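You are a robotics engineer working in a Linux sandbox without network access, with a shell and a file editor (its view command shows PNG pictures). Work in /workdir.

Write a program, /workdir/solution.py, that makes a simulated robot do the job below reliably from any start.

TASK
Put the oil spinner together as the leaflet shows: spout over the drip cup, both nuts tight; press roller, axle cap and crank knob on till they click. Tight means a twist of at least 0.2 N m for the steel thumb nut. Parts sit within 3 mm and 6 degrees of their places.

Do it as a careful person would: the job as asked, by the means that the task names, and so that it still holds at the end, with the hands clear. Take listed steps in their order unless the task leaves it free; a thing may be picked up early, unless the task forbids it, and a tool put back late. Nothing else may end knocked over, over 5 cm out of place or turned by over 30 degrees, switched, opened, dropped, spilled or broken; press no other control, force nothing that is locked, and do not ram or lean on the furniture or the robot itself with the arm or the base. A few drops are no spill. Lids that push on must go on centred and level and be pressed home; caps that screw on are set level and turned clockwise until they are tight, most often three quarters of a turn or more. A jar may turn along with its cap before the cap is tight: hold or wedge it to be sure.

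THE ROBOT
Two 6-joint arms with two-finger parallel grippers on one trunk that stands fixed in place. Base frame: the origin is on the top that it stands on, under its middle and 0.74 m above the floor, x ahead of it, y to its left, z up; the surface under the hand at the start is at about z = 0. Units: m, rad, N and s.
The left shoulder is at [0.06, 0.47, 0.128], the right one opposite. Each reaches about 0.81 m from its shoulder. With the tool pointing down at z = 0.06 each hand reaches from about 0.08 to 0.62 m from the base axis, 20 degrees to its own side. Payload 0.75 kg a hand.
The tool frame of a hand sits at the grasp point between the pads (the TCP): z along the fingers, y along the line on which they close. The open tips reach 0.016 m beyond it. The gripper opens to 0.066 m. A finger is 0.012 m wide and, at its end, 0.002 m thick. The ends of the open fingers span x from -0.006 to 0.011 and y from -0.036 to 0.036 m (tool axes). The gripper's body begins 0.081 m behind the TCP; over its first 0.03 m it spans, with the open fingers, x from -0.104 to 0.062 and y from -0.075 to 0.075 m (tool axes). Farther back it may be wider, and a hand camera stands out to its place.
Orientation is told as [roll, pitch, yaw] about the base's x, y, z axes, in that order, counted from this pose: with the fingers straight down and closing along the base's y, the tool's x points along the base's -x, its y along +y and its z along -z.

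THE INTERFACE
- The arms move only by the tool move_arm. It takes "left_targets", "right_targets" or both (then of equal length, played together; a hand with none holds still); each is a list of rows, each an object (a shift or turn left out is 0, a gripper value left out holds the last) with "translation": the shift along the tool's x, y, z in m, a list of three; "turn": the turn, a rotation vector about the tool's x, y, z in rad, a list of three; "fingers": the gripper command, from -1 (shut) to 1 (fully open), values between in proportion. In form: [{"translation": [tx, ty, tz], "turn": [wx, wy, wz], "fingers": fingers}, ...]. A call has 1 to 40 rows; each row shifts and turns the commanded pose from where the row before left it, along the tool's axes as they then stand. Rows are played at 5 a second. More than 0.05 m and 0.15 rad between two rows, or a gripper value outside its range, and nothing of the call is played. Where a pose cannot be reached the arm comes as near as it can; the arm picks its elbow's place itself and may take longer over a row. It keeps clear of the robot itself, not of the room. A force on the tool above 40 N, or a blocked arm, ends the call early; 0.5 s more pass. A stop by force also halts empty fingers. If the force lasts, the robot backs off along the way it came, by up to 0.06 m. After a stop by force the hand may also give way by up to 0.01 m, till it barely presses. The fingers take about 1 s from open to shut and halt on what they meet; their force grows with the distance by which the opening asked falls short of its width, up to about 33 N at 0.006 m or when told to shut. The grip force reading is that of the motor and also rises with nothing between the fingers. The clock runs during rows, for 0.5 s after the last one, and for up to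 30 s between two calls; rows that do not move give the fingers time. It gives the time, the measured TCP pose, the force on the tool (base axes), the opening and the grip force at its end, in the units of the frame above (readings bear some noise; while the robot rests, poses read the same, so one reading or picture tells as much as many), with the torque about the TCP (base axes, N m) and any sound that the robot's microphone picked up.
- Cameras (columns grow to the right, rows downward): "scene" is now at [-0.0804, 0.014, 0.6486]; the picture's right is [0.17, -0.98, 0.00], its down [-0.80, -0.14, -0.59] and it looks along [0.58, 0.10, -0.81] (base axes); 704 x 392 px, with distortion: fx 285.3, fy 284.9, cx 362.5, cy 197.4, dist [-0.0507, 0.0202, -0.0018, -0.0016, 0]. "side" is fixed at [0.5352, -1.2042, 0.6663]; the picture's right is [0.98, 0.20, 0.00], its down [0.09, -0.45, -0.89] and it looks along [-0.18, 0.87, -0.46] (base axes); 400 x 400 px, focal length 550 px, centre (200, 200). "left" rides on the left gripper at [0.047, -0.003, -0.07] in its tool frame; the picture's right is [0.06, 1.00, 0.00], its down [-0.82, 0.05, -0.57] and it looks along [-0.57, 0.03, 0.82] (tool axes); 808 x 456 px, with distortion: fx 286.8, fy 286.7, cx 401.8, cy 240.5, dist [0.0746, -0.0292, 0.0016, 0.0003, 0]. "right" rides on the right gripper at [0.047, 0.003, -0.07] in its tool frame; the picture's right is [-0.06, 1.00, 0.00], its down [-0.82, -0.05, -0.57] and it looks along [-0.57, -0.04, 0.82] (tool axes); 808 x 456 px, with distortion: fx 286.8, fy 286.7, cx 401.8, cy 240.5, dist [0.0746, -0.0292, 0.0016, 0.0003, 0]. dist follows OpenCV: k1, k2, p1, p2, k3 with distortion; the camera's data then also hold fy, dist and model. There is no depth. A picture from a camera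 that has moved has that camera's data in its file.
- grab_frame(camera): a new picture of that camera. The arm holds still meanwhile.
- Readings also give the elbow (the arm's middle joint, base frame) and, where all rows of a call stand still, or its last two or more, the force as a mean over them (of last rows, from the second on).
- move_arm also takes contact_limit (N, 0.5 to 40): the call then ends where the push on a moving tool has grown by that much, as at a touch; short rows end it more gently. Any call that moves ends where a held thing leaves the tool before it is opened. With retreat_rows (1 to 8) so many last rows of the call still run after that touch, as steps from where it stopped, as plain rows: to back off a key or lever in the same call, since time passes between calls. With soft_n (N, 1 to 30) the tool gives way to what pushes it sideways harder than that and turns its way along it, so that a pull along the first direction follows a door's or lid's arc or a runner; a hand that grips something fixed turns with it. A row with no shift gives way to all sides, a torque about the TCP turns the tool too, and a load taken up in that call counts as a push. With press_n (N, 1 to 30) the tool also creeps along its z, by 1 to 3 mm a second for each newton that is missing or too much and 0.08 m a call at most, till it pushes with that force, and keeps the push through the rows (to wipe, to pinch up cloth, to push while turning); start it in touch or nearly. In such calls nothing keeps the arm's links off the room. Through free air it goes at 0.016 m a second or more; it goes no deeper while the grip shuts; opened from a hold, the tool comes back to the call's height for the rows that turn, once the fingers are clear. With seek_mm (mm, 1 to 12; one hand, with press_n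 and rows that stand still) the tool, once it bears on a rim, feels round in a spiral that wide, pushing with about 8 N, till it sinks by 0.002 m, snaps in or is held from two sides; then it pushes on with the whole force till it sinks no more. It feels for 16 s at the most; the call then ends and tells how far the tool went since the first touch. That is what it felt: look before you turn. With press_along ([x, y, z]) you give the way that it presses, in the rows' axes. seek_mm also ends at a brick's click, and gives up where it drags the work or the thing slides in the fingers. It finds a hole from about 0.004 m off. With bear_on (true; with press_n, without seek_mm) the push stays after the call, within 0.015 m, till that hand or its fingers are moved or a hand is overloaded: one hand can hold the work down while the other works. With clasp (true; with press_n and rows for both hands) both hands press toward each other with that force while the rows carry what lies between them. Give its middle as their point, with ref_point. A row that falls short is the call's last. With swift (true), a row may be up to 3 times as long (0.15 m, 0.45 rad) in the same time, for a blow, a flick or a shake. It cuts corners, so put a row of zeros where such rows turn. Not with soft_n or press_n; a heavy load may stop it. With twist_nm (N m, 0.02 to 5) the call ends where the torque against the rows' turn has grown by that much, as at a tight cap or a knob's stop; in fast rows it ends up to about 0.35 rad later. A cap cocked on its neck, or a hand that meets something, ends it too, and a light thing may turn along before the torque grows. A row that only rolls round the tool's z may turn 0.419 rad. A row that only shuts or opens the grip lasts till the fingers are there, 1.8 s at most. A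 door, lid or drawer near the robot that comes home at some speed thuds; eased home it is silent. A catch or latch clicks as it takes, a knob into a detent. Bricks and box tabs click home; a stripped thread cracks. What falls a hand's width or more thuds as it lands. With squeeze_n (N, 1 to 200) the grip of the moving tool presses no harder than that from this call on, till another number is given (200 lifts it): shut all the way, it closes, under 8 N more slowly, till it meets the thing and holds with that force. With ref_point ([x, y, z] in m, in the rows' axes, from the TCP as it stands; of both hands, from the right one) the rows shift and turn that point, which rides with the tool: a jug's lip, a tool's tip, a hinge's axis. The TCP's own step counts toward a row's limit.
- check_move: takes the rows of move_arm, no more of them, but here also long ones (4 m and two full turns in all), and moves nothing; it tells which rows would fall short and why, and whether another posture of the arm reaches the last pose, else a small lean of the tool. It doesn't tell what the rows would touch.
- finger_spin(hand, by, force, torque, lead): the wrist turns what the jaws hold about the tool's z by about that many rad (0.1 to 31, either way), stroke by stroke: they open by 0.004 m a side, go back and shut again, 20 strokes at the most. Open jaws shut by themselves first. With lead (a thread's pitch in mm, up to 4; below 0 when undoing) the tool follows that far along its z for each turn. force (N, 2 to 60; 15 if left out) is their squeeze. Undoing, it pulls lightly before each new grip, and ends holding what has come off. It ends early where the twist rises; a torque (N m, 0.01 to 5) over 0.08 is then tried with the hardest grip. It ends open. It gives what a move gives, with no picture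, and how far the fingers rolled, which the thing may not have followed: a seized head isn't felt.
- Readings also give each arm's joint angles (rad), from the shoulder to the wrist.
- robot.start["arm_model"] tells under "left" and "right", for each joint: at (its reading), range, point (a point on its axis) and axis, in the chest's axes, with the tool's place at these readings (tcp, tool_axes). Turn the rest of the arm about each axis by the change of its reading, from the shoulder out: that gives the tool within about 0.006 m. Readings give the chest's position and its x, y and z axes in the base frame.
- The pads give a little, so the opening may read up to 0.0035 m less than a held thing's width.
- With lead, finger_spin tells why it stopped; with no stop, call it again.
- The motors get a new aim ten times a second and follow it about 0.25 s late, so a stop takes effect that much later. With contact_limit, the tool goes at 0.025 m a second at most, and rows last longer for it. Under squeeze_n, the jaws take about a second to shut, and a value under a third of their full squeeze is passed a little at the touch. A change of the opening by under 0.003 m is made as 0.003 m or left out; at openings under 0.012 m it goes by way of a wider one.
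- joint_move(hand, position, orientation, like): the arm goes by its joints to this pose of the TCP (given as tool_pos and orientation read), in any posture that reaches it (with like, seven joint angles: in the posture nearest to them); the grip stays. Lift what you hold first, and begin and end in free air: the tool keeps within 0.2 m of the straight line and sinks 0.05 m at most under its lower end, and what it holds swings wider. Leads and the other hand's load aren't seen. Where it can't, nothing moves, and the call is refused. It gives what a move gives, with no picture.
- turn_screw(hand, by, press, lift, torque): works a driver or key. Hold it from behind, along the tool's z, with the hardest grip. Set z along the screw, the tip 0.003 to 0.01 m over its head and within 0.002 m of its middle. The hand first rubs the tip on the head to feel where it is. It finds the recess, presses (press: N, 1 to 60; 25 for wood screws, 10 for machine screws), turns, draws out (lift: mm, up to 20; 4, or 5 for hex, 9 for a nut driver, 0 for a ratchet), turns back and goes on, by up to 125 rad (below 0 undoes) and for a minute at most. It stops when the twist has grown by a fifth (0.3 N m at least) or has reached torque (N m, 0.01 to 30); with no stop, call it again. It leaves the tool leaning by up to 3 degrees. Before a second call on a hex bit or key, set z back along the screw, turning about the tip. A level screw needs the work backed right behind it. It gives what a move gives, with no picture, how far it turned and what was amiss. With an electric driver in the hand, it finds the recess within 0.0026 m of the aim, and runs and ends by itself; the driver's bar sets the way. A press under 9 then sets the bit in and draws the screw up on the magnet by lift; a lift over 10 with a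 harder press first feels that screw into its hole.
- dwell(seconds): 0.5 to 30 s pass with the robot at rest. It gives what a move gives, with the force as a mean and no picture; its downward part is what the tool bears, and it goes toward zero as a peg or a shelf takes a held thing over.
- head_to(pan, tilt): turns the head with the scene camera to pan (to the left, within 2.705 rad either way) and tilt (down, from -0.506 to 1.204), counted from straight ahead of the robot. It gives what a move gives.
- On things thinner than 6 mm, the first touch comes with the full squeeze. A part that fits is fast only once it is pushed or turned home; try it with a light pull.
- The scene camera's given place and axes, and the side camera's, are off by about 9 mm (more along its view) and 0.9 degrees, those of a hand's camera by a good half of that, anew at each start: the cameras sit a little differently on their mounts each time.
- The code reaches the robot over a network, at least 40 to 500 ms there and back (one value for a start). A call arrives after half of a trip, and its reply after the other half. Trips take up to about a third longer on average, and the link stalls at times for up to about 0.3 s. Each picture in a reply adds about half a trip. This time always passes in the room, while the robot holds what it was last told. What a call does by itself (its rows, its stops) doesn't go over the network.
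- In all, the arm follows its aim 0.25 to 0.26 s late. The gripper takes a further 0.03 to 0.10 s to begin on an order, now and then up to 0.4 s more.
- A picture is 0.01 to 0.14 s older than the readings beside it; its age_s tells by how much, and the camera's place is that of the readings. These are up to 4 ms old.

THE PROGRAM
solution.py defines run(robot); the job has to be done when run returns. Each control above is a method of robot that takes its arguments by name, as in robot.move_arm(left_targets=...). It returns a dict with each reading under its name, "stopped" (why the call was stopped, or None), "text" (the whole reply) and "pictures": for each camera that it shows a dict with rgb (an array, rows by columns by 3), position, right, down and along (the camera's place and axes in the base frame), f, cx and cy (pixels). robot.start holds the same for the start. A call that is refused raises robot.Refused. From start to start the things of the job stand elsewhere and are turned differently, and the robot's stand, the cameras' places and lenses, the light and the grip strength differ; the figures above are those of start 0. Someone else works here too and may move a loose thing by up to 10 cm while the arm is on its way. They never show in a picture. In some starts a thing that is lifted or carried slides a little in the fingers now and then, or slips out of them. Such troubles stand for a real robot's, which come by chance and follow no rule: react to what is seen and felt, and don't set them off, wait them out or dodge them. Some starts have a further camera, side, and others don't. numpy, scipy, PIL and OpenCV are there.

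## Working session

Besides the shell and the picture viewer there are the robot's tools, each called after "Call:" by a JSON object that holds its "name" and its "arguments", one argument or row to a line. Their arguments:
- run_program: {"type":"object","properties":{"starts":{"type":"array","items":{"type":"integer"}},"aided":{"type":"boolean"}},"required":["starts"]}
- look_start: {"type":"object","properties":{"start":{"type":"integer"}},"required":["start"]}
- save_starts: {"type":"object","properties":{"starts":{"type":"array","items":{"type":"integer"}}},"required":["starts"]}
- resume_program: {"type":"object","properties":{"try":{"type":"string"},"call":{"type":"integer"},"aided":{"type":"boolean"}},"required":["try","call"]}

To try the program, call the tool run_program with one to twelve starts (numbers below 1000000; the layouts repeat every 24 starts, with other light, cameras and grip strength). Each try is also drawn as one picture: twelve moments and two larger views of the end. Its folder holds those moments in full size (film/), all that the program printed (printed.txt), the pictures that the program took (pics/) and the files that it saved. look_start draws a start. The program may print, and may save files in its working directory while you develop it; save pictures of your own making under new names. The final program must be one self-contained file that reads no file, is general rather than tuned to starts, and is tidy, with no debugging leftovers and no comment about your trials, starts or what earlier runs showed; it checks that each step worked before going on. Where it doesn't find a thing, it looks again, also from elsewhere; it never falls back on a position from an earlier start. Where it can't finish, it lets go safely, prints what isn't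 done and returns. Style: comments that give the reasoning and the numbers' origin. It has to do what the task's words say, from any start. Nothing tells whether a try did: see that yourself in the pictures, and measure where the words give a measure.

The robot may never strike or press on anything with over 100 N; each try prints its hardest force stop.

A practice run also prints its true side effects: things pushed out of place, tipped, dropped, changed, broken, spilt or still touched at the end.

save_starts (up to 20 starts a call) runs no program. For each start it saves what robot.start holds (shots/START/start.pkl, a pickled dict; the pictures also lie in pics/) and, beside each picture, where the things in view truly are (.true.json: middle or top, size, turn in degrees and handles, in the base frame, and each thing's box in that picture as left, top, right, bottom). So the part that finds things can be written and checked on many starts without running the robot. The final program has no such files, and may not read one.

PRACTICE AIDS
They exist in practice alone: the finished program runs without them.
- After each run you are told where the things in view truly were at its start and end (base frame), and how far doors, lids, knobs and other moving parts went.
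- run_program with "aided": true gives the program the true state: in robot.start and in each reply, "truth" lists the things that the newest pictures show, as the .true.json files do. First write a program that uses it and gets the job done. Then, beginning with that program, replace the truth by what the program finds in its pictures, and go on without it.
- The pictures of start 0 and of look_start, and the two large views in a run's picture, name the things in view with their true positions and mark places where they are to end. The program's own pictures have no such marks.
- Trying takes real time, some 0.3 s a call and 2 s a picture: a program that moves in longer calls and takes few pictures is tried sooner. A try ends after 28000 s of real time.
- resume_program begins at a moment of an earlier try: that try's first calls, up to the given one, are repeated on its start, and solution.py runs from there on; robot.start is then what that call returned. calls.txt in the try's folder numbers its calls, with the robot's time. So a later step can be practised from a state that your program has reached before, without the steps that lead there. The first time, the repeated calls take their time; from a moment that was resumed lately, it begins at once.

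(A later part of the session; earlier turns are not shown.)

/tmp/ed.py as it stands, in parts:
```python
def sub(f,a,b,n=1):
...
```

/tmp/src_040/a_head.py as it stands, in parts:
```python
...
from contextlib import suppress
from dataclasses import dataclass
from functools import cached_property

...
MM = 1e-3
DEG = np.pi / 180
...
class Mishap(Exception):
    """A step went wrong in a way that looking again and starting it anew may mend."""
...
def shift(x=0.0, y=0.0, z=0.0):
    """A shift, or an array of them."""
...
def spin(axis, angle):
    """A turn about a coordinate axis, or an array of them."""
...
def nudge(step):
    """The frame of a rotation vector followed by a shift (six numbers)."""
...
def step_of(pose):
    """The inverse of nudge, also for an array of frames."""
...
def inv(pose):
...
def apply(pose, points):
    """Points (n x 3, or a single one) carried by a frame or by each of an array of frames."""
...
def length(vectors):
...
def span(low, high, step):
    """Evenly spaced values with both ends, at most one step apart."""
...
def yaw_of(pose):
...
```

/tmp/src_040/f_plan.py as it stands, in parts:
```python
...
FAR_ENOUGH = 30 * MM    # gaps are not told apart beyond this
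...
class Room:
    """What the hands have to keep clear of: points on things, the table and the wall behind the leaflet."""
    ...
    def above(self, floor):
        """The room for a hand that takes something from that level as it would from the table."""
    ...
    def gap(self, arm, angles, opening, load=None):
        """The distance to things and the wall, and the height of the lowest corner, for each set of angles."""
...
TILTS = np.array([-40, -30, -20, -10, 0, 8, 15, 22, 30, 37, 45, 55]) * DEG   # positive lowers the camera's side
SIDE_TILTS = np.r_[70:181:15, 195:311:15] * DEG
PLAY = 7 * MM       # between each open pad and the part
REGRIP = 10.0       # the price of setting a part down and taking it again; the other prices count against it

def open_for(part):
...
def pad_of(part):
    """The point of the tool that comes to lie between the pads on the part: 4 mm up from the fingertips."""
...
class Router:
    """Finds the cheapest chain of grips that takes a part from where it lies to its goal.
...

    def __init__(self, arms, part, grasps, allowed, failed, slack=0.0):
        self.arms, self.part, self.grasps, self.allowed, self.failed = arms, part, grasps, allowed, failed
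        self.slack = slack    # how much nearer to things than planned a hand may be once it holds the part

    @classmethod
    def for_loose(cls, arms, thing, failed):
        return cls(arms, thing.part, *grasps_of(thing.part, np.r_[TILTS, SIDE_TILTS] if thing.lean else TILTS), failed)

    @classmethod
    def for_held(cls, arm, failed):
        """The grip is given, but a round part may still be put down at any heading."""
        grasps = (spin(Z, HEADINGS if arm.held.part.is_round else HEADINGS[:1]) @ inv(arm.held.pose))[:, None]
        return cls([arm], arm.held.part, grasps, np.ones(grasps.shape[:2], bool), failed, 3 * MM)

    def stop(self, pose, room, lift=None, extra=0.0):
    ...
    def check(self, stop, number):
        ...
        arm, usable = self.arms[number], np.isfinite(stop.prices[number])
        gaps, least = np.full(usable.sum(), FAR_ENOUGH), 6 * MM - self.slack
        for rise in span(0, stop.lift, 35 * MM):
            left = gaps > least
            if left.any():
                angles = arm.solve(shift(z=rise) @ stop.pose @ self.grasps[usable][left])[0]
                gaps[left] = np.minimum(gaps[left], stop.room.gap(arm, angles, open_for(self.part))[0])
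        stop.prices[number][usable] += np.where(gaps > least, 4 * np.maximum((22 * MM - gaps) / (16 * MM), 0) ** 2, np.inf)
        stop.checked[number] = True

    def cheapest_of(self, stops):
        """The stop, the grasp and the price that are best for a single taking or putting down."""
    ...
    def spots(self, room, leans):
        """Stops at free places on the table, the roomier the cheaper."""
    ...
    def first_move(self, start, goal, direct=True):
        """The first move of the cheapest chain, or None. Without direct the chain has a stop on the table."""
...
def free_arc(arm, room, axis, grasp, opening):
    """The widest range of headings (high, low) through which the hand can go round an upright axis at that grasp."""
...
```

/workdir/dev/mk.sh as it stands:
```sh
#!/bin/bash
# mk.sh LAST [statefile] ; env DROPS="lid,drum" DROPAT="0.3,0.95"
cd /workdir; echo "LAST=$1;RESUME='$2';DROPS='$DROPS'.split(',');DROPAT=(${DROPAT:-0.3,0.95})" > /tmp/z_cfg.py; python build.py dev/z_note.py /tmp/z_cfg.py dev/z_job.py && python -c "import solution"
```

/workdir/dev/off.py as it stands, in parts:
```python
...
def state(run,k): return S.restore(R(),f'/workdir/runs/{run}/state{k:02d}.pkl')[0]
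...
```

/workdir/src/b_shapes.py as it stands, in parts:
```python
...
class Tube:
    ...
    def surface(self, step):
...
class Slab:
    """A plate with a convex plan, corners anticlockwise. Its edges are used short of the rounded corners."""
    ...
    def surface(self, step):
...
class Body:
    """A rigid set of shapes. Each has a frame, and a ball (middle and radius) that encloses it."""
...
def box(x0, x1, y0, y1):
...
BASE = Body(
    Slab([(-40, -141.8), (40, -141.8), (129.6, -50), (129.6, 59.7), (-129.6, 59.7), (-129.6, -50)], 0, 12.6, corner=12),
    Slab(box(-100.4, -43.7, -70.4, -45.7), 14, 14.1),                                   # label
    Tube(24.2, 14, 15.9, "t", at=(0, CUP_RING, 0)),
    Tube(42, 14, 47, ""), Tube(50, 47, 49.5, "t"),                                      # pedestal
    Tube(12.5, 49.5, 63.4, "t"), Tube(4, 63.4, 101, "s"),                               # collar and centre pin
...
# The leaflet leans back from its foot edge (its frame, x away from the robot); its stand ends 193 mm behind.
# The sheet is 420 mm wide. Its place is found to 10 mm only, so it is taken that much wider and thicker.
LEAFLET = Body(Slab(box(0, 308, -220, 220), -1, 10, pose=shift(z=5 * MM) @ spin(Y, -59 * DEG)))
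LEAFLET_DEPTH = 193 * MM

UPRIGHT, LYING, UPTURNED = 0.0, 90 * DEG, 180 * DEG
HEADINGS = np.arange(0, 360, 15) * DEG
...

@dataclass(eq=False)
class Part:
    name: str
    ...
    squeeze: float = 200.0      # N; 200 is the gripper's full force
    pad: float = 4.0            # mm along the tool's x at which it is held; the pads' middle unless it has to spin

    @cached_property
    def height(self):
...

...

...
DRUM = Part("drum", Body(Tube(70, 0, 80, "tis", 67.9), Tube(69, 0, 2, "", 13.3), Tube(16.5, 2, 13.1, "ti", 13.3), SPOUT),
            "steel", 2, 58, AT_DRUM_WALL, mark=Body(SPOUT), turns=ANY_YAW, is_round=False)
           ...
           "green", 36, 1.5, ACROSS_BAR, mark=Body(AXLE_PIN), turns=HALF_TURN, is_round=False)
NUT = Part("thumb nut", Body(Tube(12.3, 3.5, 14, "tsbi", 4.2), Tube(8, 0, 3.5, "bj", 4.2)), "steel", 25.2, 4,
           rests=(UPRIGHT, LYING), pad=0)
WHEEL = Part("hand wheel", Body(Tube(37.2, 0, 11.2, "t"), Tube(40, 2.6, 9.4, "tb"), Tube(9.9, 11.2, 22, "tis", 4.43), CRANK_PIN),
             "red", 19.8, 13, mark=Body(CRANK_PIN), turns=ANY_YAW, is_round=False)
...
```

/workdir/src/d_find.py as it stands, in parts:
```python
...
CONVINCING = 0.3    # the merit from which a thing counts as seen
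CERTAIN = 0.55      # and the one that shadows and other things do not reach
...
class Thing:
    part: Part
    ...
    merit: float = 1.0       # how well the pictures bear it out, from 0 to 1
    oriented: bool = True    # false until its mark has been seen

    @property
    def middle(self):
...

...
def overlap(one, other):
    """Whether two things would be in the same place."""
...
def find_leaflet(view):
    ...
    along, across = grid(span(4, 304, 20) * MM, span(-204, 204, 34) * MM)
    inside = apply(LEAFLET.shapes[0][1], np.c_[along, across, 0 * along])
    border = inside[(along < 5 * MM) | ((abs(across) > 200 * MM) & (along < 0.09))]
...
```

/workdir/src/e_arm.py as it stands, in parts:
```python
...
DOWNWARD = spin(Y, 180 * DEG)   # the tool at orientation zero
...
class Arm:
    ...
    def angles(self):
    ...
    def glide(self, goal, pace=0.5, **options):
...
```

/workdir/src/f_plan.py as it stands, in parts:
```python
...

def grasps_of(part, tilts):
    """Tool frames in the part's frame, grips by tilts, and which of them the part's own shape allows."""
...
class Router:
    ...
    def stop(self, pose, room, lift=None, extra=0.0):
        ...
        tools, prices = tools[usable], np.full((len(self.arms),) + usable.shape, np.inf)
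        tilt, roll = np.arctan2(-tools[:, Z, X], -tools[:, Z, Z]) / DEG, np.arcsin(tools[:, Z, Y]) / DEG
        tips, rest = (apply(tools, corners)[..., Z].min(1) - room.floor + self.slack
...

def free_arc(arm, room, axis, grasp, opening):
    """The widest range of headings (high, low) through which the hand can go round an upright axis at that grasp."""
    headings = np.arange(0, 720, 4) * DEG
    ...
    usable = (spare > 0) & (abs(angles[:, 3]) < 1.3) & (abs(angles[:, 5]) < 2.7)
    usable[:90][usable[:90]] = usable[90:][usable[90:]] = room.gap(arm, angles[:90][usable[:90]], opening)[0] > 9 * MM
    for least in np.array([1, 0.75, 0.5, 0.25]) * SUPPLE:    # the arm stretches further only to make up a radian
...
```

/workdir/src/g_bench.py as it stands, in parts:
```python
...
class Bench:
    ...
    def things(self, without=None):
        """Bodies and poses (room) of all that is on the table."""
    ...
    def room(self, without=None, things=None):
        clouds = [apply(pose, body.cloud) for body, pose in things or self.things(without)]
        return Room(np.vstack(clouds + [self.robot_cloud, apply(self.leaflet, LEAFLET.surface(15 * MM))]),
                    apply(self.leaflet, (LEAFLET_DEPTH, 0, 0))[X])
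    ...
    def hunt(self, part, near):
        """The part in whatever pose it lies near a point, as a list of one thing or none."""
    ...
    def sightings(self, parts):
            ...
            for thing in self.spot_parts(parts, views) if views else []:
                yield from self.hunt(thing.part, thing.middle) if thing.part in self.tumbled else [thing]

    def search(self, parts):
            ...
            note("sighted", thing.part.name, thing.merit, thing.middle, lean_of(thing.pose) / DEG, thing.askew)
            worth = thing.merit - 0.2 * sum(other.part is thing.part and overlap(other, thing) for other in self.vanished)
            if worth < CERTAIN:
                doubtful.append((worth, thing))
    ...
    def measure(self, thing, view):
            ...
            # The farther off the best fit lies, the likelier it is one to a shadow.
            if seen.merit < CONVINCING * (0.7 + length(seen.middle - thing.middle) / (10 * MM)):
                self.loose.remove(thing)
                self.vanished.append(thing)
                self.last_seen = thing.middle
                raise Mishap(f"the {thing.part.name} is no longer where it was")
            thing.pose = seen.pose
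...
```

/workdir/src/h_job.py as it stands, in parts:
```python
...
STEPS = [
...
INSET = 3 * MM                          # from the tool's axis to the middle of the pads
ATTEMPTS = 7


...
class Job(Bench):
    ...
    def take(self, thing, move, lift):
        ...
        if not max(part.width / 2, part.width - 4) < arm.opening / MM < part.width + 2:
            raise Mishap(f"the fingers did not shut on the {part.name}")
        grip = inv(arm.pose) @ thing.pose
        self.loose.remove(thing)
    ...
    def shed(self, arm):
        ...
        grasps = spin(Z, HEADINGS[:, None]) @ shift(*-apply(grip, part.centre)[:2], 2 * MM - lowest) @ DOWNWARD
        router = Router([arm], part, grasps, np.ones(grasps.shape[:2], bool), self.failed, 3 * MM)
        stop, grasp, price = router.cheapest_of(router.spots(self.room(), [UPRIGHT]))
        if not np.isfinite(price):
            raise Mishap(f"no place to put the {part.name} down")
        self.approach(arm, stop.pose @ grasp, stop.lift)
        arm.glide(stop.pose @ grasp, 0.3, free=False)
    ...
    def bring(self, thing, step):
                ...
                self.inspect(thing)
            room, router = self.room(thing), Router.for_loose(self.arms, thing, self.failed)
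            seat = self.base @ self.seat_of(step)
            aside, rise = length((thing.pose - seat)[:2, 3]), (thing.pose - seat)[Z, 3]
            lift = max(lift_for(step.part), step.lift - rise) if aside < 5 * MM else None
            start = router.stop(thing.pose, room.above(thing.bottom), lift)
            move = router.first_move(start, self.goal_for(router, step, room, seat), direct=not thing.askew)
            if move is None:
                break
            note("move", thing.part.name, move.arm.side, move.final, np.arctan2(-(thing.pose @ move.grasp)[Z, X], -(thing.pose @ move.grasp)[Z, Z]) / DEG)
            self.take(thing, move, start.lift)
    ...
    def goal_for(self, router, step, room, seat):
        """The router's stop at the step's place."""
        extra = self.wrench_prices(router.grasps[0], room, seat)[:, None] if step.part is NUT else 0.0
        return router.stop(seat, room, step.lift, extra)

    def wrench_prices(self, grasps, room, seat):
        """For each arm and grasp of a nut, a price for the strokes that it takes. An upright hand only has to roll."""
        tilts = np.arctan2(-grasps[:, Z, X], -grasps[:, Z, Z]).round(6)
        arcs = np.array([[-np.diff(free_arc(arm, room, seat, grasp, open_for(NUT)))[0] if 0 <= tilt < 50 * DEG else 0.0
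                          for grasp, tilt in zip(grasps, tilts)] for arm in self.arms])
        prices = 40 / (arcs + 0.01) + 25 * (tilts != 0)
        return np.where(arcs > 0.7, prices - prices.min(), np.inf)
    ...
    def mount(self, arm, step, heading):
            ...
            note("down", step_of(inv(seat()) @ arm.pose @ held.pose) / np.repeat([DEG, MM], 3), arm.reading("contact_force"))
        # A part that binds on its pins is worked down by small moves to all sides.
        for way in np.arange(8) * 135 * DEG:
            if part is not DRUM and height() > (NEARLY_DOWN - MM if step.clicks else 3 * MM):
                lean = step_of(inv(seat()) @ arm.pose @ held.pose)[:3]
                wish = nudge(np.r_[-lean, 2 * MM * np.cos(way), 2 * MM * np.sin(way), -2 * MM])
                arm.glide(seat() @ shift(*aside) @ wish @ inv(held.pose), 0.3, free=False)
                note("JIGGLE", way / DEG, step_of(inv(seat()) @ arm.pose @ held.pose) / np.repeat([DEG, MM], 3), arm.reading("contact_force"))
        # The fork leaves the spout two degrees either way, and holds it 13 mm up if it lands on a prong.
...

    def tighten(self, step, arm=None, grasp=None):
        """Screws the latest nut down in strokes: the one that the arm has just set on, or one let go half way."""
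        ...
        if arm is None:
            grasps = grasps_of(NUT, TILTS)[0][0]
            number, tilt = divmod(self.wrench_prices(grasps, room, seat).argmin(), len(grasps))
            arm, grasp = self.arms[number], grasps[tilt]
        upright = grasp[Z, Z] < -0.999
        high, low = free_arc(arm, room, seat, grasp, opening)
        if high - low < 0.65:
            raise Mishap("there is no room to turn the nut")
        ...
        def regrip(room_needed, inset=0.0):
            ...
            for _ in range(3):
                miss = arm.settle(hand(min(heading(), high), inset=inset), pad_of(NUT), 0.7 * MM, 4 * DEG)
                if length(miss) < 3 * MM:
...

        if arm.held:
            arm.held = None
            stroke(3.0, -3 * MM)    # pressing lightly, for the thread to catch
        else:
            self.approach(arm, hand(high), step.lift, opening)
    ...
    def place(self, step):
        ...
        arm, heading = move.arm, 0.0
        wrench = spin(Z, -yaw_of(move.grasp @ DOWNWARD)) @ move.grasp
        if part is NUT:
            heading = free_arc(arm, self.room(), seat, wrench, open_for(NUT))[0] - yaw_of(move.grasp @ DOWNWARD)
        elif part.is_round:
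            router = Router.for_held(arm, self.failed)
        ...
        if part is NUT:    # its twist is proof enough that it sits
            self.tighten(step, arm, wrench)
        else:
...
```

```bash
cd /workdir && cp -r src /tmp/src_043 && cat > /tmp/e1.py <<'EOF'
import sys; sys.path.insert(0,'/tmp')
from ed import sub
sub('src/a_head.py','from dataclasses import dataclass\n','from dataclasses import dataclass, replace\n')
sub('src/b_shapes.py','''# The sheet is 420 mm wide. Its place is found to 10 mm only, so it is taken that much wider and thicker.
LEAFLET = Body(Slab(box(0, 308, -220, 220), -1, 10, pose=shift(z=5 * MM) @ spin(Y, -59 * DEG)))
''','''# Its place is found to 10 mm only, so for what it hides it is taken that much wider and thicker.
SHEET = Slab(box(0, 308, -210, 210), -1, 0, pose=shift(z=5 * MM) @ spin(Y, -59 * DEG))
LEAFLET = Body(Slab(box(0, 308, -220, 220), -1, 10, pose=SHEET.pose))
''')
sub('src/b_shapes.py','''    pad: float = 4.0            # mm along the tool's x at which it is held; the pads' middle unless it has to spin
''','''    pad: float = 4.0            # mm along the tool's x at which it is held; the pads' middle is at 4
''')
sub('src/b_shapes.py','''"steel", 25.2, 4,
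           rests=(UPRIGHT, LYING), pad=0)
''','''"steel", 25.2, 1.5,
           rests=(UPRIGHT, LYING), pad=3)
SPUN_NUT = replace(NUT, floor=4, pad=0)    # on its stud it is held on the tool's axis, so that a roll turns it
''')
sub('src/d_find.py','inside = apply(LEAFLET.shapes[0][1], np.c_','inside = apply(SHEET.pose, np.c_')
sub('src/d_find.py','''    oriented: bool = True    # false until its mark has been seen
''','''    oriented: bool = True    # false until its mark has been seen
    sure: bool = False       # whether it has been found again, beyond doubt, where a near view had missed it
''')
sub('src/g_bench.py','apply(self.leaflet, LEAFLET.surface(15 * MM))]),','apply(self.leaflet @ SHEET.pose, SHEET.surface(15 * MM))]),')
sub('src/g_bench.py','''                yield from self.hunt(thing.part, thing.middle) if thing.part in self.tumbled else [thing]
''','''                yield from (thing.part in self.tumbled and self.hunt(thing.part, thing.middle)) or [thing]
''')
sub('src/g_bench.py','''            worth = thing.merit - 0.2 * sum(other.part is thing.part and overlap(other, thing) for other in self.vanished)
''','''            misled = sum(other.part is thing.part and length(other.middle - thing.middle) < 9 * MM for other in self.vanished)
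            worth, thing.sure = thing.merit - 0.15 * misled, misled > 0 and thing.merit > CERTAIN
''')
sub('src/g_bench.py','''            if seen.merit < CONVINCING * (0.7 + length(seen.middle - thing.middle) / (10 * MM)):
                self.loose.remove(thing)
''','''            if seen.merit < CONVINCING * (0.7 + length(seen.middle - thing.middle) / (10 * MM)):
                if thing.sure:
                    return
                self.loose.remove(thing)
''')
sub('src/h_job.py','''            raise Mishap(f"the fingers did not shut on the {part.name}")
''','''            thing.sure = False
            raise Mishap(f"the fingers did not shut on the {part.name}")
''')
sub('src/h_job.py','ATTEMPTS = 7\n','ATTEMPTS = 12\n')
sub('src/f_plan.py','''def grasps_of(part, tilts):''','''def tilt_of(tools):
    return np.arctan2(-tools[..., Z, X], -tools[..., Z, Z]).round(6)


def grasps_of(part, tilts):''')
sub('src/f_plan.py','''tilt, roll = np.arctan2(-tools[:, Z, X], -tools[:, Z, Z]) / DEG, np.arcsin''','''tilt, roll = tilt_of(tools) / DEG, np.arcsin''')
sub('src/f_plan.py','''@dataclass
class Move:''','''def wrench_at(tilt):
    """The tool in the frame of a nut that it spins."""
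    return grasps_of(SPUN_NUT, np.array([tilt]))[0][0, 0]


@dataclass
class Move:''')
sub('src/h_job.py','self.wrench_prices(router.grasps[0], room, seat)','self.wrench_prices(tilt_of(router.grasps[0]), room, seat)')
sub('src/h_job.py','''    def wrench_prices(self, grasps, room, seat):
        """For each arm and grasp of a nut, a price for the strokes that it takes. An upright hand only has to roll."""
        tilts = np.arctan2(-grasps[:, Z, X], -grasps[:, Z, Z]).round(6)
        arcs = np.array([[-np.diff(free_arc(arm, room, seat, grasp, open_for(NUT)))[0] if 0 <= tilt < 50 * DEG else 0.0
                          for grasp, tilt in zip(grasps, tilts)] for arm in self.arms])
''','''    def wrench_prices(self, tilts, room, seat):
        """For each arm and tilt, a price for the strokes that a nut takes. An upright hand only has to roll."""
        arcs = np.array([[-np.diff(free_arc(arm, room, seat, wrench_at(tilt)))[0] if 0 <= tilt < 50 * DEG else 0.0
                          for tilt in tilts] for arm in self.arms])
''')
sub('src/f_plan.py','''def free_arc(arm, room, axis, grasp, opening):
    """The widest range of headings (high, low) through which the hand can go round an upright axis at that grasp."""''','''def free_arc(arm, room, axis, grasp):
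    """The widest range of headings (high, low) through which the open hand can go round a nut at that grasp."""''')
sub('src/f_plan.py','room.gap(arm, angles[:90][usable[:90]], opening)[0]','room.gap(arm, angles[:90][usable[:90]], open_for(NUT))[0]')
sub('src/h_job.py','''            grasps = grasps_of(NUT, TILTS)[0][0]
            number, tilt = divmod(self.wrench_prices(grasps, room, seat).argmin(), len(grasps))
            arm, grasp = self.arms[number], grasps[tilt]
        upright = grasp[Z, Z] < -0.999
        high, low = free_arc(arm, room, seat, grasp, opening)
''','''            number, k = divmod(self.wrench_prices(TILTS, room, seat).argmin(), len(TILTS))
            arm, tilt = self.arms[number], TILTS[k]
        grasp, upright = wrench_at(tilt), tilt == 0
        high, low = free_arc(arm, room, seat, grasp)
''')
sub('src/h_job.py','def tighten(self, step, arm=None, grasp=None):','def tighten(self, step, arm=None, tilt=0.0):')
sub('src/h_job.py','''        if arm.held:
            arm.held = None
            stroke(3.0, -3 * MM)    # pressing lightly, for the thread to catch
''','''        if arm.held:    # the first stroke is made as the nut was carried, pressing lightly for the thread to catch
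            grasp, arm.held = spin(Z, -yaw_of(inv(grasp @ arm.held.pose))) @ inv(arm.held.pose), None
            stroke(2 * np.pi, -3 * MM)
            grasp = wrench_at(tilt)
            regrip(0.3)
''')
sub('src/h_job.py','pad_of(NUT), 0.7 * MM, 4 * DEG)','pad_of(SPUN_NUT), 0.7 * MM, 4 * DEG)')
sub('src/h_job.py','''        wrench = spin(Z, -yaw_of(move.grasp @ DOWNWARD)) @ move.grasp
        if part is NUT:
            heading = free_arc(arm, self.room(), seat, wrench, open_for(NUT))[0] - yaw_of(move.grasp @ DOWNWARD)
''','''        if part is NUT:
            heading = free_arc(arm, self.room(), seat, wrench_at(tilt_of(move.grasp)))[0] - yaw_of(move.grasp @ DOWNWARD)
''')
sub('src/h_job.py','self.tighten(step, arm, wrench)','self.tighten(step, arm, tilt_of(move.grasp))')
sub('src/h_job.py','''        # A part that binds on its pins is worked down by small moves to all sides.
        for way in np.arange(8) * 135 * DEG:
            if part is not DRUM and height() > (NEARLY_DOWN - MM if step.clicks else 3 * MM):
                lean = step_of(inv(seat()) @ arm.pose @ held.pose)[:3]
                wish = nudge(np.r_[-lean, 2 * MM * np.cos(way), 2 * MM * np.sin(way), -2 * MM])
                arm.glide(seat() @ shift(*aside) @ wish @ inv(held.pose), 0.3, free=False)
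''','''        # A part that binds on its pins is righted and worked down by small moves and twists, under a light push.
        for k, way in enumerate(np.arange(12) * 135 * DEG):
            if part is not DRUM and height() > (NEARLY_DOWN - MM if step.clicks else 3 * MM):
                lean, middle = step_of(inv(seat()) @ arm.pose @ held.pose)[:2], (place()[:2] + aside) / 2
                wish = nudge(np.r_[-lean, (-1) ** k * 1.2 * DEG, middle + 2.3 * MM * np.array([np.cos(way), np.sin(way)]),
                                   max(height() - 10 * MM, -2 * MM)])
                arm.glide(seat() @ wish @ inv(held.pose), 0.3, free=False)
''')
sub('src/h_job.py','np.arctan2(-(thing.pose @ move.grasp)[Z, X], -(thing.pose @ move.grasp)[Z, Z]) / DEG)','tilt_of(thing.pose @ move.grasp) / DEG)')
EOF
python /tmp/e1.py && dev/mk.sh 14 && cat > /tmp/t2.py <<'EOF'
exec(open('/workdir/dev/off.py').read())
S.note=lambda *a:print(*a)
for run,k in (('043_start0',8),('043_start11',7),('043_start5',9)):
    j=state(run,k);step=STEPS[k]
    seat=j.base@j.seat_of(step);thing=j.nearest(j.loose,step,j.seat_of(step))
    print(run,thing.middle,thing.lean,j.leaflet[:3,3])
    room, router = j.room(thing), Router.for_loose(j.arms, thing, j.failed)
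    start = router.stop(thing.pose, room)
    m=router.first_move(start, j.goal_for(router, step, room, seat))
g=wrench_at(0.3);h=spin(Z,1.0)@grasps_of(NUT,np.array([0.3]))[0][0,0]
held=inv(h)
print(g, spin(Z, -yaw_of(inv(g @ held))) @ inv(held), tilt_of(h))
EOF
python /tmp/t2.py
```

```text
043_start0 [ 0.47 -0.03  0.01] 0.0 [ 0.54 -0.01  0.  ]
chain thumb nut 20.27951214651817 [('right', np.int64(1)), ('left', np.int64(4))]
043_start11 [ 0.45 -0.09  0.02] 0.0 [ 0.49 -0.01  0.  ]
chain bridge bar 3.8395555315253493 [('right', np.int64(43))]
043_start5 [ 0.34 -0.42  0.01] 0.0 [ 0.54 -0.01  0.  ]
chain thumb nut 41.10842959589925 [('right', np.int64(9))]
[[-0.96  0.    0.3  -0.  ]
 [ 0.    1.    0.    0.  ]
 [-0.3   0.   -0.96  0.02]
 [ 0.    0.    0.    1.  ]] [[-0.96 -0.    0.3  -0.  ]
 [-0.    1.   -0.    0.  ]
 [-0.3   0.   -0.96  0.02]
 [ 0.    0.    0.    1.  ]] 0.3
```

```bash
cd /workdir && grep -a "^later" runs/043_start0/log.txt runs/040_start0/log.txt | grep nut; cat > /tmp/t3.py <<'EOF'
exec(open('/workdir/dev/off.py').read())
S.note=lambda *a:print(*a)
j=state('043_start0',8);step=STEPS[8]
thing=j.nearest(j.loose,step,j.seat_of(step))
print(j.base[:3,3],yaw_of(j.base)/DEG,[(t.part.name,t.middle.round(3)) for t in j.loose])
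router = Router.for_loose(j.arms, thing, j.failed)
full=j.room(thing)
for name,room in (('full',full),('no leaflet',Room(np.vstack([apply(p,b.cloud) for b,p in j.things(thing)]),full.wall)),('no things',j.room(things=[(BASE,j.base)]))):
    st=router.stop(thing.pose,room)
    for a in (0,1):
        router.check(st,a)
        print(name,a,st.prices[a].min(0))
EOF
python /tmp/t3.py
```

```text
runs/043_start0/log.txt:later thumb nut 4.81
runs/043_start0/log.txt:later thumb nut 0.00
runs/040_start0/log.txt:later thumb nut 3.73
runs/040_start0/log.txt:later thumb nut 0.00
[0.37 0.03 0.  ] -88.27087775018528 [('drive roller', array([ 0.45, -0.22,  0.01])), ('thumb nut', array([ 0.11, -0.17,  0.01])), ('crank knob', array([0.41, 0.23, 0.01])), ('hand wheel', array([ 0.5 , -0.38,  0.01])), ('axle cap', array([ 0.51, -0.24,  0.01])), ('thumb nut', array([ 0.47, -0.03,  0.01]))]
full 0 [inf inf inf inf inf inf inf inf inf inf inf inf]
full 1 [ inf 6.28  inf  inf  inf  inf  inf  inf  inf  inf  inf  inf]
no leaflet 0 [inf inf inf inf inf inf inf inf inf inf inf inf]
no leaflet 1 [5.27 6.11  inf  inf  inf  inf  inf  inf  inf 3.92 2.9  2.97]
no things 0 [ inf  inf  inf  inf  inf  inf  inf 5.47  inf  inf  inf  inf]
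no things 1 [ 6.31  4.92  3.41  4.88   inf  4.27  8.37  7.77  8.32  9.39 11.17   inf]
```

```bash
cd /workdir && cat > /tmp/e2.py <<'EOF'
import sys; sys.path.insert(0,'/tmp')
from ed import sub
sub('src/f_plan.py','''    def __init__(self, arms, part, grasps, allowed, failed, slack=0.0):
        self.arms, self.part, self.grasps, self.allowed, self.failed = arms, part, grasps, allowed, failed
        self.slack = slack    # how much nearer to things than planned a hand may be once it holds the part

    @classmethod
    def for_loose(cls, arms, thing, failed):
        return cls(arms, thing.part, *grasps_of(thing.part, np.r_[TILTS, SIDE_TILTS] if thing.lean else TILTS), failed)
''','''    def __init__(self, arms, part, grasps, allowed, failed, least_gap, slack=0.0):
        self.arms, self.part, self.grasps, self.allowed, self.failed = arms, part, grasps, allowed, failed
        self.least_gap = least_gap
        self.slack = slack    # how much nearer to the table than planned a hand may be once it holds the part

    @classmethod
    def for_loose(cls, arms, thing, failed, least_gap=LEAST_GAPS[0]):
        tilts = np.r_[TILTS, SIDE_TILTS] if thing.lean else TILTS
        return cls(arms, thing.part, *grasps_of(thing.part, tilts), failed, least_gap)

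    @classmethod
    def for_given(cls, arm, grasps, failed):
        return cls([arm], arm.held.part, grasps, np.ones(grasps.shape[:2], bool), failed, LEAST_GAPS[-1] - 3 * MM, 3 * MM)
''')
sub('src/f_plan.py','''        grasps = (spin(Z, HEADINGS if arm.held.part.is_round else HEADINGS[:1]) @ inv(arm.held.pose))[:, None]
        return cls([arm], arm.held.part, grasps, np.ones(grasps.shape[:2], bool), failed, 3 * MM)
''','''        headings = HEADINGS if arm.held.part.is_round else HEADINGS[:1]
        return cls.for_given(arm, (spin(Z, headings) @ inv(arm.held.pose))[:, None], failed)
''')
sub('src/f_plan.py','''        gaps, least = np.full(usable.sum(), FAR_ENOUGH), 6 * MM - self.slack
        for rise in span(0, stop.lift, 35 * MM):
            left = gaps > least
''','''        gaps = np.full(usable.sum(), FAR_ENOUGH)
        for rise in span(0, stop.lift, 35 * MM):
            left = gaps > self.least_gap
''')
sub('src/f_plan.py','''        stop.prices[number][usable] += np.where(gaps > least, 4 * np.maximum((22 * MM - gaps) / (16 * MM), 0) ** 2, np.inf)
''','''        prices = 4 * np.maximum((22 * MM - gaps) / (16 * MM), 0) ** 2 + 3 * np.maximum(3 - gaps / MM, 0)
        stop.prices[number][usable] += np.where(gaps > self.least_gap, prices, np.inf)
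''')
sub('src/f_plan.py','''REGRIP = 10.0 ''','''LEAST_GAPS = np.array([6, 3, 0]) * MM    # between the hand and other things; the smaller ones if nothing else goes
REGRIP = 10.0 ''')
sub('src/h_job.py','''        router = Router([arm], part, grasps, np.ones(grasps.shape[:2], bool), self.failed, 3 * MM)
''','''        router = Router.for_given(arm, grasps, self.failed)
''')
sub('src/h_job.py','''            room, router = self.room(thing), Router.for_loose(self.arms, thing, self.failed)
            seat = self.base @ self.seat_of(step)
''','''            room, seat = self.room(thing), self.base @ self.seat_of(step)
''')
sub('src/h_job.py','''            start = router.stop(thing.pose, room.above(thing.bottom), lift)
            move = router.first_move(start, self.goal_for(router, step, room, seat), direct=not thing.askew)
            if move is None:
                break
''','''            for least_gap in LEAST_GAPS:
                router = Router.for_loose(self.arms, thing, self.failed, least_gap)
                start = router.stop(thing.pose, room.above(thing.bottom), lift)
                move = router.first_move(start, self.goal_for(router, step, room, seat), direct=not thing.askew)
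                if move:
                    break
            else:
                break
''')
EOF
python /tmp/e2.py && dev/mk.sh 14 && python /tmp/t2.py | head -6
```

```text
043_start0 [ 0.47 -0.03  0.01] 0.0 [ 0.54 -0.01  0.  ]
chain thumb nut 20.27951214651817 [('right', np.int64(1)), ('left', np.int64(4))]
043_start11 [ 0.45 -0.09  0.02] 0.0 [ 0.49 -0.01  0.  ]
chain bridge bar 3.8395555315253493 [('right', np.int64(43))]
043_start5 [ 0.34 -0.42  0.01] 0.0 [ 0.54 -0.01  0.  ]
chain thumb nut 41.10842959589925 [('right', np.int64(9))]
```

```bash
cd /workdir && cat > /tmp/e3.py <<'EOF'
import sys; sys.path.insert(0,'/tmp')
from ed import sub
sub('src/h_job.py','''        if not np.isfinite(price):
            stop, grasp, price = router.cheapest_of(router.spots(self.room(), part.rests))
''','''        if price > 2 * REGRIP:
            stop, grasp, price = router.cheapest_of(router.spots(self.room(), part.rests))
''')
EOF
python /tmp/e3.py && DROPS="thumb nut" DROPAT="0,2" dev/mk.sh 14
```

```text
(no output)
```

Call:
{"name": "run_program", "arguments": {
  "starts": [24,35,29,27,34,28],
  "aided": true
}}

```text
start 24: the program ran to its end; ended at 716 s after 351 calls; force stops 0; side effects: none; picture: runs/044_start24/film.png
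truly, at the start (base frame, m): spinner base middle [0.325, 0.033, 0.084], turned -88.0 degrees; drip cup middle [0.214, -0.329, 0.014], turned -37.0 degrees; bearing bush middle [0.085, -0.231, 0.005], turned 82.0 degrees; spinner drum middle [0.56, 0.293, 0.04], turned 95.0 degrees; spinner basket middle [0.282, 0.298, 0.048], turned -86.0 degrees; spinner lid middle [0.269, 0.484, 0.011], turned 159.0 degrees; spacer sleeve middle [0.13, -0.085, 0.02], turned -131.0 degrees; spacer sleeve middle [0.336, -0.258, 0.02], turned 61.0 degrees; bridge bar middle [0.279, -0.173, 0.021], turned -169.0 degrees; hand wheel middle [0.495, -0.377, 0.013], turned 146.0 degrees; steel thumb nut middle [0.109, -0.173, 0.007], turned -112.0 degrees; steel thumb nut middle [0.472, -0.028, 0.007], turned -40.0 degrees; drive roller middle [0.445, -0.221, 0.009], turned -32.0 degrees; axle cap middle [0.507, -0.24, 0.007], turned 174.0 degrees; crank knob middle [0.407, 0.225, 0.009], turned 86.0 degrees; oil spinner leaflet middle [0.634, -0.01, 0.133], turned -90.0 degrees
truly, at the end (base frame, m): spinner base middle [0.325, 0.033, 0.084], turned -88.0 degrees; drip cup middle [0.258, 0.032, 0.028], turned -81.0 degrees; bearing bush middle [0.367, 0.034, 0.071], turned 23.0 degrees; spinner drum middle [0.354, 0.033, 0.09], turned -88.0 degrees; spinner basket middle [0.366, 0.034, 0.124], turned -113.0 degrees; spinner lid middle [0.366, 0.032, 0.135], turned 40.0 degrees; spacer sleeve middle [0.362, 0.146, 0.128], turned -71.0 degrees; spacer sleeve middle [0.37, -0.078, 0.128], turned 47.0 degrees; bridge bar middle [0.367, 0.035, 0.169], turned -88.0 degrees; hand wheel middle [0.495, -0.377, 0.013], turned 146.0 degrees; steel thumb nut middle [0.109, -0.173, 0.007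], turned -112.0 degrees; steel thumb nut middle [0.443, -0.026, 0.007], turned -127.0 degrees; drive roller middle [0.445, -0.221, 0.009], turned -32.0 degrees; axle cap middle [0.507, -0.24, 0.007], turned 174.0 degrees; crank knob middle [0.407, 0.225, 0.009], turned 86.0 degrees; oil spinner leaflet middle [0.634, -0.01, 0.133], turned -90.0 degrees
Trouble: dropped on purpose.
Trouble: no grip takes the thumb nut to its place.
Trouble: no grip takes the thumb nut to its place.
Trouble: no grip takes the thumb nut to its place.
Trouble: no grip takes the thumb nut to its place.
Trouble: no grip takes the thumb nut to its place.
Trouble: no grip takes the thumb nut to its place.
Trouble: no grip takes the thumb nut to its place.
Trouble: no grip takes the thumb nut to its place.
Trouble: no grip takes the thumb nut to its place.
Trouble: no grip takes the thumb nut to its place.
Trouble: no grip takes the thumb nut to its place.
Traceback (most recent call last):
  File "solution.py", line 2650, in run
    assert b.persist(b.do,STEPS[k])
           ~~~~~~~~~^^^^^^^^^^^^^^^
AssertionError

start 35: the program ran to its end; ended at 1039 s after 581 calls; force stops 0; side effects: none; picture: runs/044_start35/film.png
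truly, at the start (base frame, m): spinner base middle [0.284, 0.05, 0.084], turned -90.0 degrees; drip cup middle [0.427, -0.29, 0.014], turned -155.0 degrees; bearing bush middle [0.306, -0.109, 0.005], turned -16.0 degrees; spinner drum middle [0.385, 0.303, 0.04], turned -172.0 degrees; spinner basket middle [0.055, 0.171, 0.048], turned 25.0 degrees; spinner lid middle [0.434, 0.502, 0.011], turned -17.0 degrees; spacer sleeve middle [0.08, -0.017, 0.02], turned -105.0 degrees; spacer sleeve middle [0.392, -0.359, 0.02], turned -120.0 degrees; bridge bar middle [0.442, -0.09, 0.021], turned -95.0 degrees; hand wheel middle [0.313, -0.186, 0.013], turned -93.0 degrees; steel thumb nut middle [0.231, -0.215, 0.007], turned -17.0 degrees; steel thumb nut middle [0.069, -0.141, 0.007], turned 30.0 degrees; drive roller middle [0.142, -0.265, 0.009], turned -43.0 degrees; axle cap middle [0.368, -0.424, 0.007], turned 164.0 degrees; crank knob middle [0.438, 0.148, 0.009], turned 138.0 degrees; oil spinner leaflet middle [0.584, -0.01, 0.133], turned -90.0 degrees
truly, at the end (base frame, m): spinner base middle [0.284, 0.049, 0.084], turned -90.0 degrees; drip cup middle [0.217, 0.05, 0.028], turned 174.0 degrees; bearing bush middle [0.325, 0.049, 0.071], turned -60.0 degrees; spinner drum middle [0.313, 0.048, 0.09], turned -90.0 degrees; spinner basket middle [0.325, 0.049, 0.124], turned 56.0 degrees; spinner lid middle [0.325, 0.049, 0.135], turned -62.0 degrees; spacer sleeve middle [0.326, 0.161, 0.128], turned 29.0 degrees; spacer sleeve middle [0.324, -0.064, 0.128], turned -46.0 degrees; bridge bar middle [0.326, 0.049, 0.168], turned -91.0 degrees; hand wheel middle [0.325, -0.002, 0.17], turned -90.0 degrees; steel thumb nut middle [0.326, 0.16, 0.165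], turned -156.0 degrees; steel thumb nut middle [0.324, -0.063, 0.165], turned 146.0 degrees; drive roller middle [0.325, 0.049, 0.168], turned -88.0 degrees; axle cap middle [0.325, -0.002, 0.187], turned -152.0 degrees; crank knob middle [0.325, -0.031, 0.187], turned 105.0 degrees
Trouble: dropped on purpose.
Trouble: dropped on purpose.

start 29: the program ran to its end; ended at 2471 s after 1361 calls; force stops 0; side effects: none; picture: runs/044_start29/film.png
truly, at the start (base frame, m): spinner base middle [0.242, 0.03, 0.084], turned -20.0 degrees; drip cup middle [0.235, -0.247, 0.014], turned -129.0 degrees; bearing bush middle [0.395, -0.278, 0.005], turned 22.0 degrees; spinner drum middle [0.565, 0.355, 0.04], turned -33.0 degrees; spinner basket middle [0.28, 0.26, 0.048], turned 85.0 degrees; spinner lid middle [0.228, 0.488, 0.011], turned 123.0 degrees; spacer sleeve middle [0.113, -0.265, 0.02], turned 64.0 degrees; spacer sleeve middle [0.173, -0.181, 0.02], turned 122.0 degrees; bridge bar middle [0.472, -0.237, 0.021], turned -83.0 degrees; hand wheel middle [0.37, -0.175, 0.013], turned -70.0 degrees; steel thumb nut middle [0.171, -0.376, 0.007], turned 127.0 degrees; steel thumb nut middle [0.343, -0.424, 0.007], turned -173.0 degrees; drive roller middle [0.491, 0.079, 0.009], turned -157.0 degrees; axle cap middle [0.115, -0.339, 0.007], turned -26.0 degrees; crank knob middle [0.424, 0.3, 0.009], turned -135.0 degrees; oil spinner leaflet middle [0.627, -0.008, 0.133], turned -91.0 degrees
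truly, at the end (base frame, m): spinner base middle [0.243, 0.033, 0.084], turned -19.0 degrees; drip cup middle [0.221, -0.032, 0.028], turned -118.0 degrees; bearing bush middle [0.257, 0.071, 0.071], turned 62.0 degrees; spinner drum middle [0.252, 0.059, 0.09], turned -17.0 degrees; spinner basket middle [0.256, 0.072, 0.124], turned 67.0 degrees; spinner lid middle [0.256, 0.071, 0.135], turned 80.0 degrees; spacer sleeve middle [0.363, 0.034, 0.128], turned -28.0 degrees; spacer sleeve middle [0.15, 0.108, 0.128], turned 134.0 degrees; bridge bar middle [0.255, 0.071, 0.168], turned -19.0 degrees; hand wheel middle [0.304, 0.054, 0.17], turned -17.0 degrees; steel thumb nut middle [0.15, 0.108, 0.165], turned 133.0 degrees; steel thumb nut middle [0.362, 0.035, 0.165], turned 168.0 degrees; drive roller middle [0.256, 0.072, 0.168], turned -129.0 degrees; axle cap middle [0.39, -0.081, 0.009], turned -134.0 degrees; crank knob middle [0.424, 0.3, 0.009], turned -135.0 degrees
Trouble: the lid has turned in the fingers.
Trouble: dropped on purpose.
Trouble: dropped on purpose.
Trouble: the fingers did not shut on the thumb nut.
Trouble: the thumb nut is no longer where it was.
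Trouble: the thumb nut is no longer where it was.
Trouble: the axle cap does not click.
Trouble: the axle cap is no longer where it was.
Trouble: the fingers did not shut on the axle cap.
Trouble: the axle cap is no longer where it was.
Trouble: the axle cap is no longer where it was.
Trouble: the axle cap is no longer where it was.
Trouble: the axle cap is no longer where it was.
Trouble: the axle cap is no longer where it was.
Trouble: the axle cap is no longer where it was.
Trouble: the axle cap is no longer where it was.
Trouble: the axle cap is no longer where it was.
Trouble: the axle cap is no longer where it was.
Traceback (most recent call last):
  File "solution.py", line 2650, in run
    assert b.persist(b.do,STEPS[k])
           ~~~~~~~~~^^^^^^^^^^^^^^^
AssertionError

start 27: the program ran to its end; ended at 1465 s after 752 calls; force stops 0; side effects: none; picture: runs/044_start27/film.png
truly, at the start (base frame, m): spinner base middle [0.334, -0.05, 0.084], turned -90.0 degrees; drip cup middle [0.4, -0.361, 0.014], turned 58.0 degrees; bearing bush middle [0.232, -0.477, 0.005], turned 75.0 degrees; spinner drum middle [0.585, 0.339, 0.04], turned 172.0 degrees; spinner basket middle [0.132, 0.058, 0.048], turned 1.0 degrees; spinner lid middle [0.375, 0.394, 0.011], turned -72.0 degrees; spacer sleeve middle [0.167, -0.37, 0.02], turned 31.0 degrees; spacer sleeve middle [0.215, -0.384, 0.02], turned -42.0 degrees; bridge bar middle [0.497, -0.329, 0.021], turned -87.0 degrees; hand wheel middle [0.415, -0.517, 0.013], turned -177.0 degrees; steel thumb nut middle [0.196, -0.067, 0.007], turned -84.0 degrees; steel thumb nut middle [0.287, -0.231, 0.007], turned -107.0 degrees; drive roller middle [0.485, -0.142, 0.009], turned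 -17.0 degrees; axle cap middle [0.333, -0.321, 0.007], turned -32.0 degrees; crank knob middle [0.143, 0.34, 0.009], turned -76.0 degrees; oil spinner leaflet middle [0.634, -0.11, 0.133], turned -90.0 degrees
truly, at the end (base frame, m): spinner base middle [0.335, -0.049, 0.084], turned -91.0 degrees; drip cup middle [0.268, -0.049, 0.028], turned 28.0 degrees; bearing bush middle [0.377, -0.05, 0.071], turned 135.0 degrees; spinner drum middle [0.365, -0.05, 0.09], turned -91.0 degrees; spinner basket middle [0.376, -0.05, 0.124], turned -28.0 degrees; spinner lid middle [0.377, -0.05, 0.135], turned -105.0 degrees; spacer sleeve middle [0.375, -0.162, 0.128], turned -44.0 degrees; spacer sleeve middle [0.378, 0.061, 0.128], turned -147.0 degrees; bridge bar middle [0.376, -0.051, 0.168], turned -91.0 degrees; hand wheel middle [0.375, -0.102, 0.17], turned -90.0 degrees; steel thumb nut middle [0.378, 0.062, 0.165], turned 14.0 degrees; steel thumb nut middle [0.375, -0.162, 0.165], turned 17.0 degrees; drive roller middle [0.376, -0.05, 0.168], turned -62.0 degrees; axle cap middle [0.375, -0.102, 0.187], turned -2.0 degrees; crank knob middle [0.375, -0.131, 0.187], turned 90.0 degrees
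Trouble: no free way for the left hand.
Trouble: dropped on purpose.
Trouble: the thumb nut is no longer where it was.
Trouble: dropped on purpose.
Trouble: stopped in row 6 (right hand): the held thing left the tool; the commanded pose is now the measured one.

start 34: the program ran to its end; ended at 1720 s after 866 calls; force stops 0; side effects: none; picture: runs/044_start34/film.png
truly, at the start (base frame, m): spinner base middle [0.382, -0.017, 0.084], turned 2.0 degrees; drip cup middle [0.093, -0.211, 0.014], turned 156.0 degrees; bearing bush middle [0.606, -0.294, 0.005], turned 151.0 degrees; spinner drum middle [0.482, 0.322, 0.04], turned -172.0 degrees; spinner basket middle [0.281, 0.261, 0.048], turned 141.0 degrees; spinner lid middle [0.272, 0.487, 0.011], turned 49.0 degrees; spacer sleeve middle [0.502, -0.34, 0.02], turned 131.0 degrees; spacer sleeve middle [0.154, -0.146, 0.02], turned -170.0 degrees; bridge bar middle [0.533, -0.4, 0.021], turned -175.0 degrees; hand wheel middle [0.395, -0.242, 0.013], turned -9.0 degrees; steel thumb nut middle [0.314, -0.34, 0.007], turned -125.0 degrees; steel thumb nut middle [0.248, -0.472, 0.007], turned -95.0 degrees; drive roller middle [0.205, -0.194, 0.009], turned 7.0 degrees; axle cap middle [0.215, -0.129, 0.007], turned -28.0 degrees; crank knob middle [0.607, 0.421, 0.009], turned -127.0 degrees; oil spinner leaflet middle [0.634, -0.01, 0.133], turned -90.0 degrees
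truly, at the end (base frame, m): spinner base middle [0.381, -0.015, 0.084], turned 2.0 degrees; drip cup middle [0.384, -0.083, 0.028], turned 172.0 degrees; bearing bush middle [0.38, 0.026, 0.071], turned -163.0 degrees; spinner drum middle [0.38, 0.014, 0.09], turned 2.0 degrees; spinner basket middle [0.379, 0.026, 0.124], turned 128.0 degrees; spinner lid middle [0.38, 0.026, 0.135], turned 66.0 degrees; spacer sleeve middle [0.491, 0.03, 0.128], turned 57.0 degrees; spacer sleeve middle [0.267, 0.022, 0.128], turned 176.0 degrees; bridge bar middle [0.379, 0.026, 0.168], turned 2.0 degrees; hand wheel middle [0.431, 0.028, 0.17], turned 5.0 degrees; steel thumb nut middle [0.268, 0.022, 0.165], turned 119.0 degrees; steel thumb nut middle [0.491, 0.03, 0.165], turned 103.0 degrees; drive roller middle [0.379, 0.026, 0.168], turned 67.0 degrees; axle cap middle [0.431, 0.027, 0.187], turned -27.0 degrees; crank knob middle [0.459, 0.03, 0.187], turned -175.0 degrees
Trouble: the bearing bush has turned in the fingers.
Trouble: dropped on purpose.
Trouble: dropped on purpose.

start 28: the program ran to its end; ended at 1152 s after 665 calls; force stops 0; side effects: none; picture: runs/044_start28/film.png
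truly, at the start (base frame, m): spinner base middle [0.234, 0.05, 0.084], turned -90.0 degrees; drip cup middle [0.004, -0.334, 0.014], turned 91.0 degrees; bearing bush middle [0.435, -0.305, 0.005], turned -13.0 degrees; spinner drum middle [0.403, 0.319, 0.04], turned -160.0 degrees; spinner basket middle [0.197, 0.288, 0.048], turned -79.0 degrees; spinner lid middle [0.396, 0.514, 0.011], turned -1.0 degrees; spacer sleeve middle [0.2, -0.347, 0.02], turned 156.0 degrees; spacer sleeve middle [0.036, -0.136, 0.02], turned 101.0 degrees; bridge bar middle [0.365, -0.228, 0.021], turned -98.0 degrees; hand wheel middle [0.238, -0.19, 0.013], turned -25.0 degrees; steel thumb nut middle [0.277, -0.282, 0.007], turned -49.0 degrees; steel thumb nut middle [0.169, -0.297, 0.007], turned -102.0 degrees; drive roller middle [0.271, -0.333, 0.009], turned 64.0 degrees; axle cap middle [0.062, -0.293, 0.007], turned -26.0 degrees; crank knob middle [0.381, 0.125, 0.009], turned -152.0 degrees; oil spinner leaflet middle [0.534, -0.01, 0.133], turned -90.0 degrees
truly, at the end (base frame, m): spinner base middle [0.234, 0.05, 0.084], turned -90.0 degrees; drip cup middle [0.168, 0.051, 0.028], turned 151.0 degrees; bearing bush middle [0.276, 0.05, 0.071], turned 18.0 degrees; spinner drum middle [0.263, 0.05, 0.09], turned -89.0 degrees; spinner basket middle [0.275, 0.05, 0.124], turned -93.0 degrees; spinner lid middle [0.275, 0.049, 0.135], turned -91.0 degrees; spacer sleeve middle [0.275, -0.061, 0.128], turned -161.0 degrees; spacer sleeve middle [0.276, 0.162, 0.128], turned -168.0 degrees; bridge bar middle [0.275, 0.049, 0.168], turned -90.0 degrees; hand wheel middle [0.275, -0.002, 0.17], turned -87.0 degrees; steel thumb nut middle [0.276, 0.162, 0.165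], turned 30.0 degrees; steel thumb nut middle [0.275, -0.062, 0.165], turned 62.0 degrees; drive roller middle [0.275, 0.05, 0.168], turned 124.0 degrees; axle cap middle [0.275, -0.002, 0.187], turned 154.0 degrees; crank knob middle [0.277, -0.031, 0.187], turned 137.0 degrees
Trouble: dropped on purpose.
Trouble: dropped on purpose.
```

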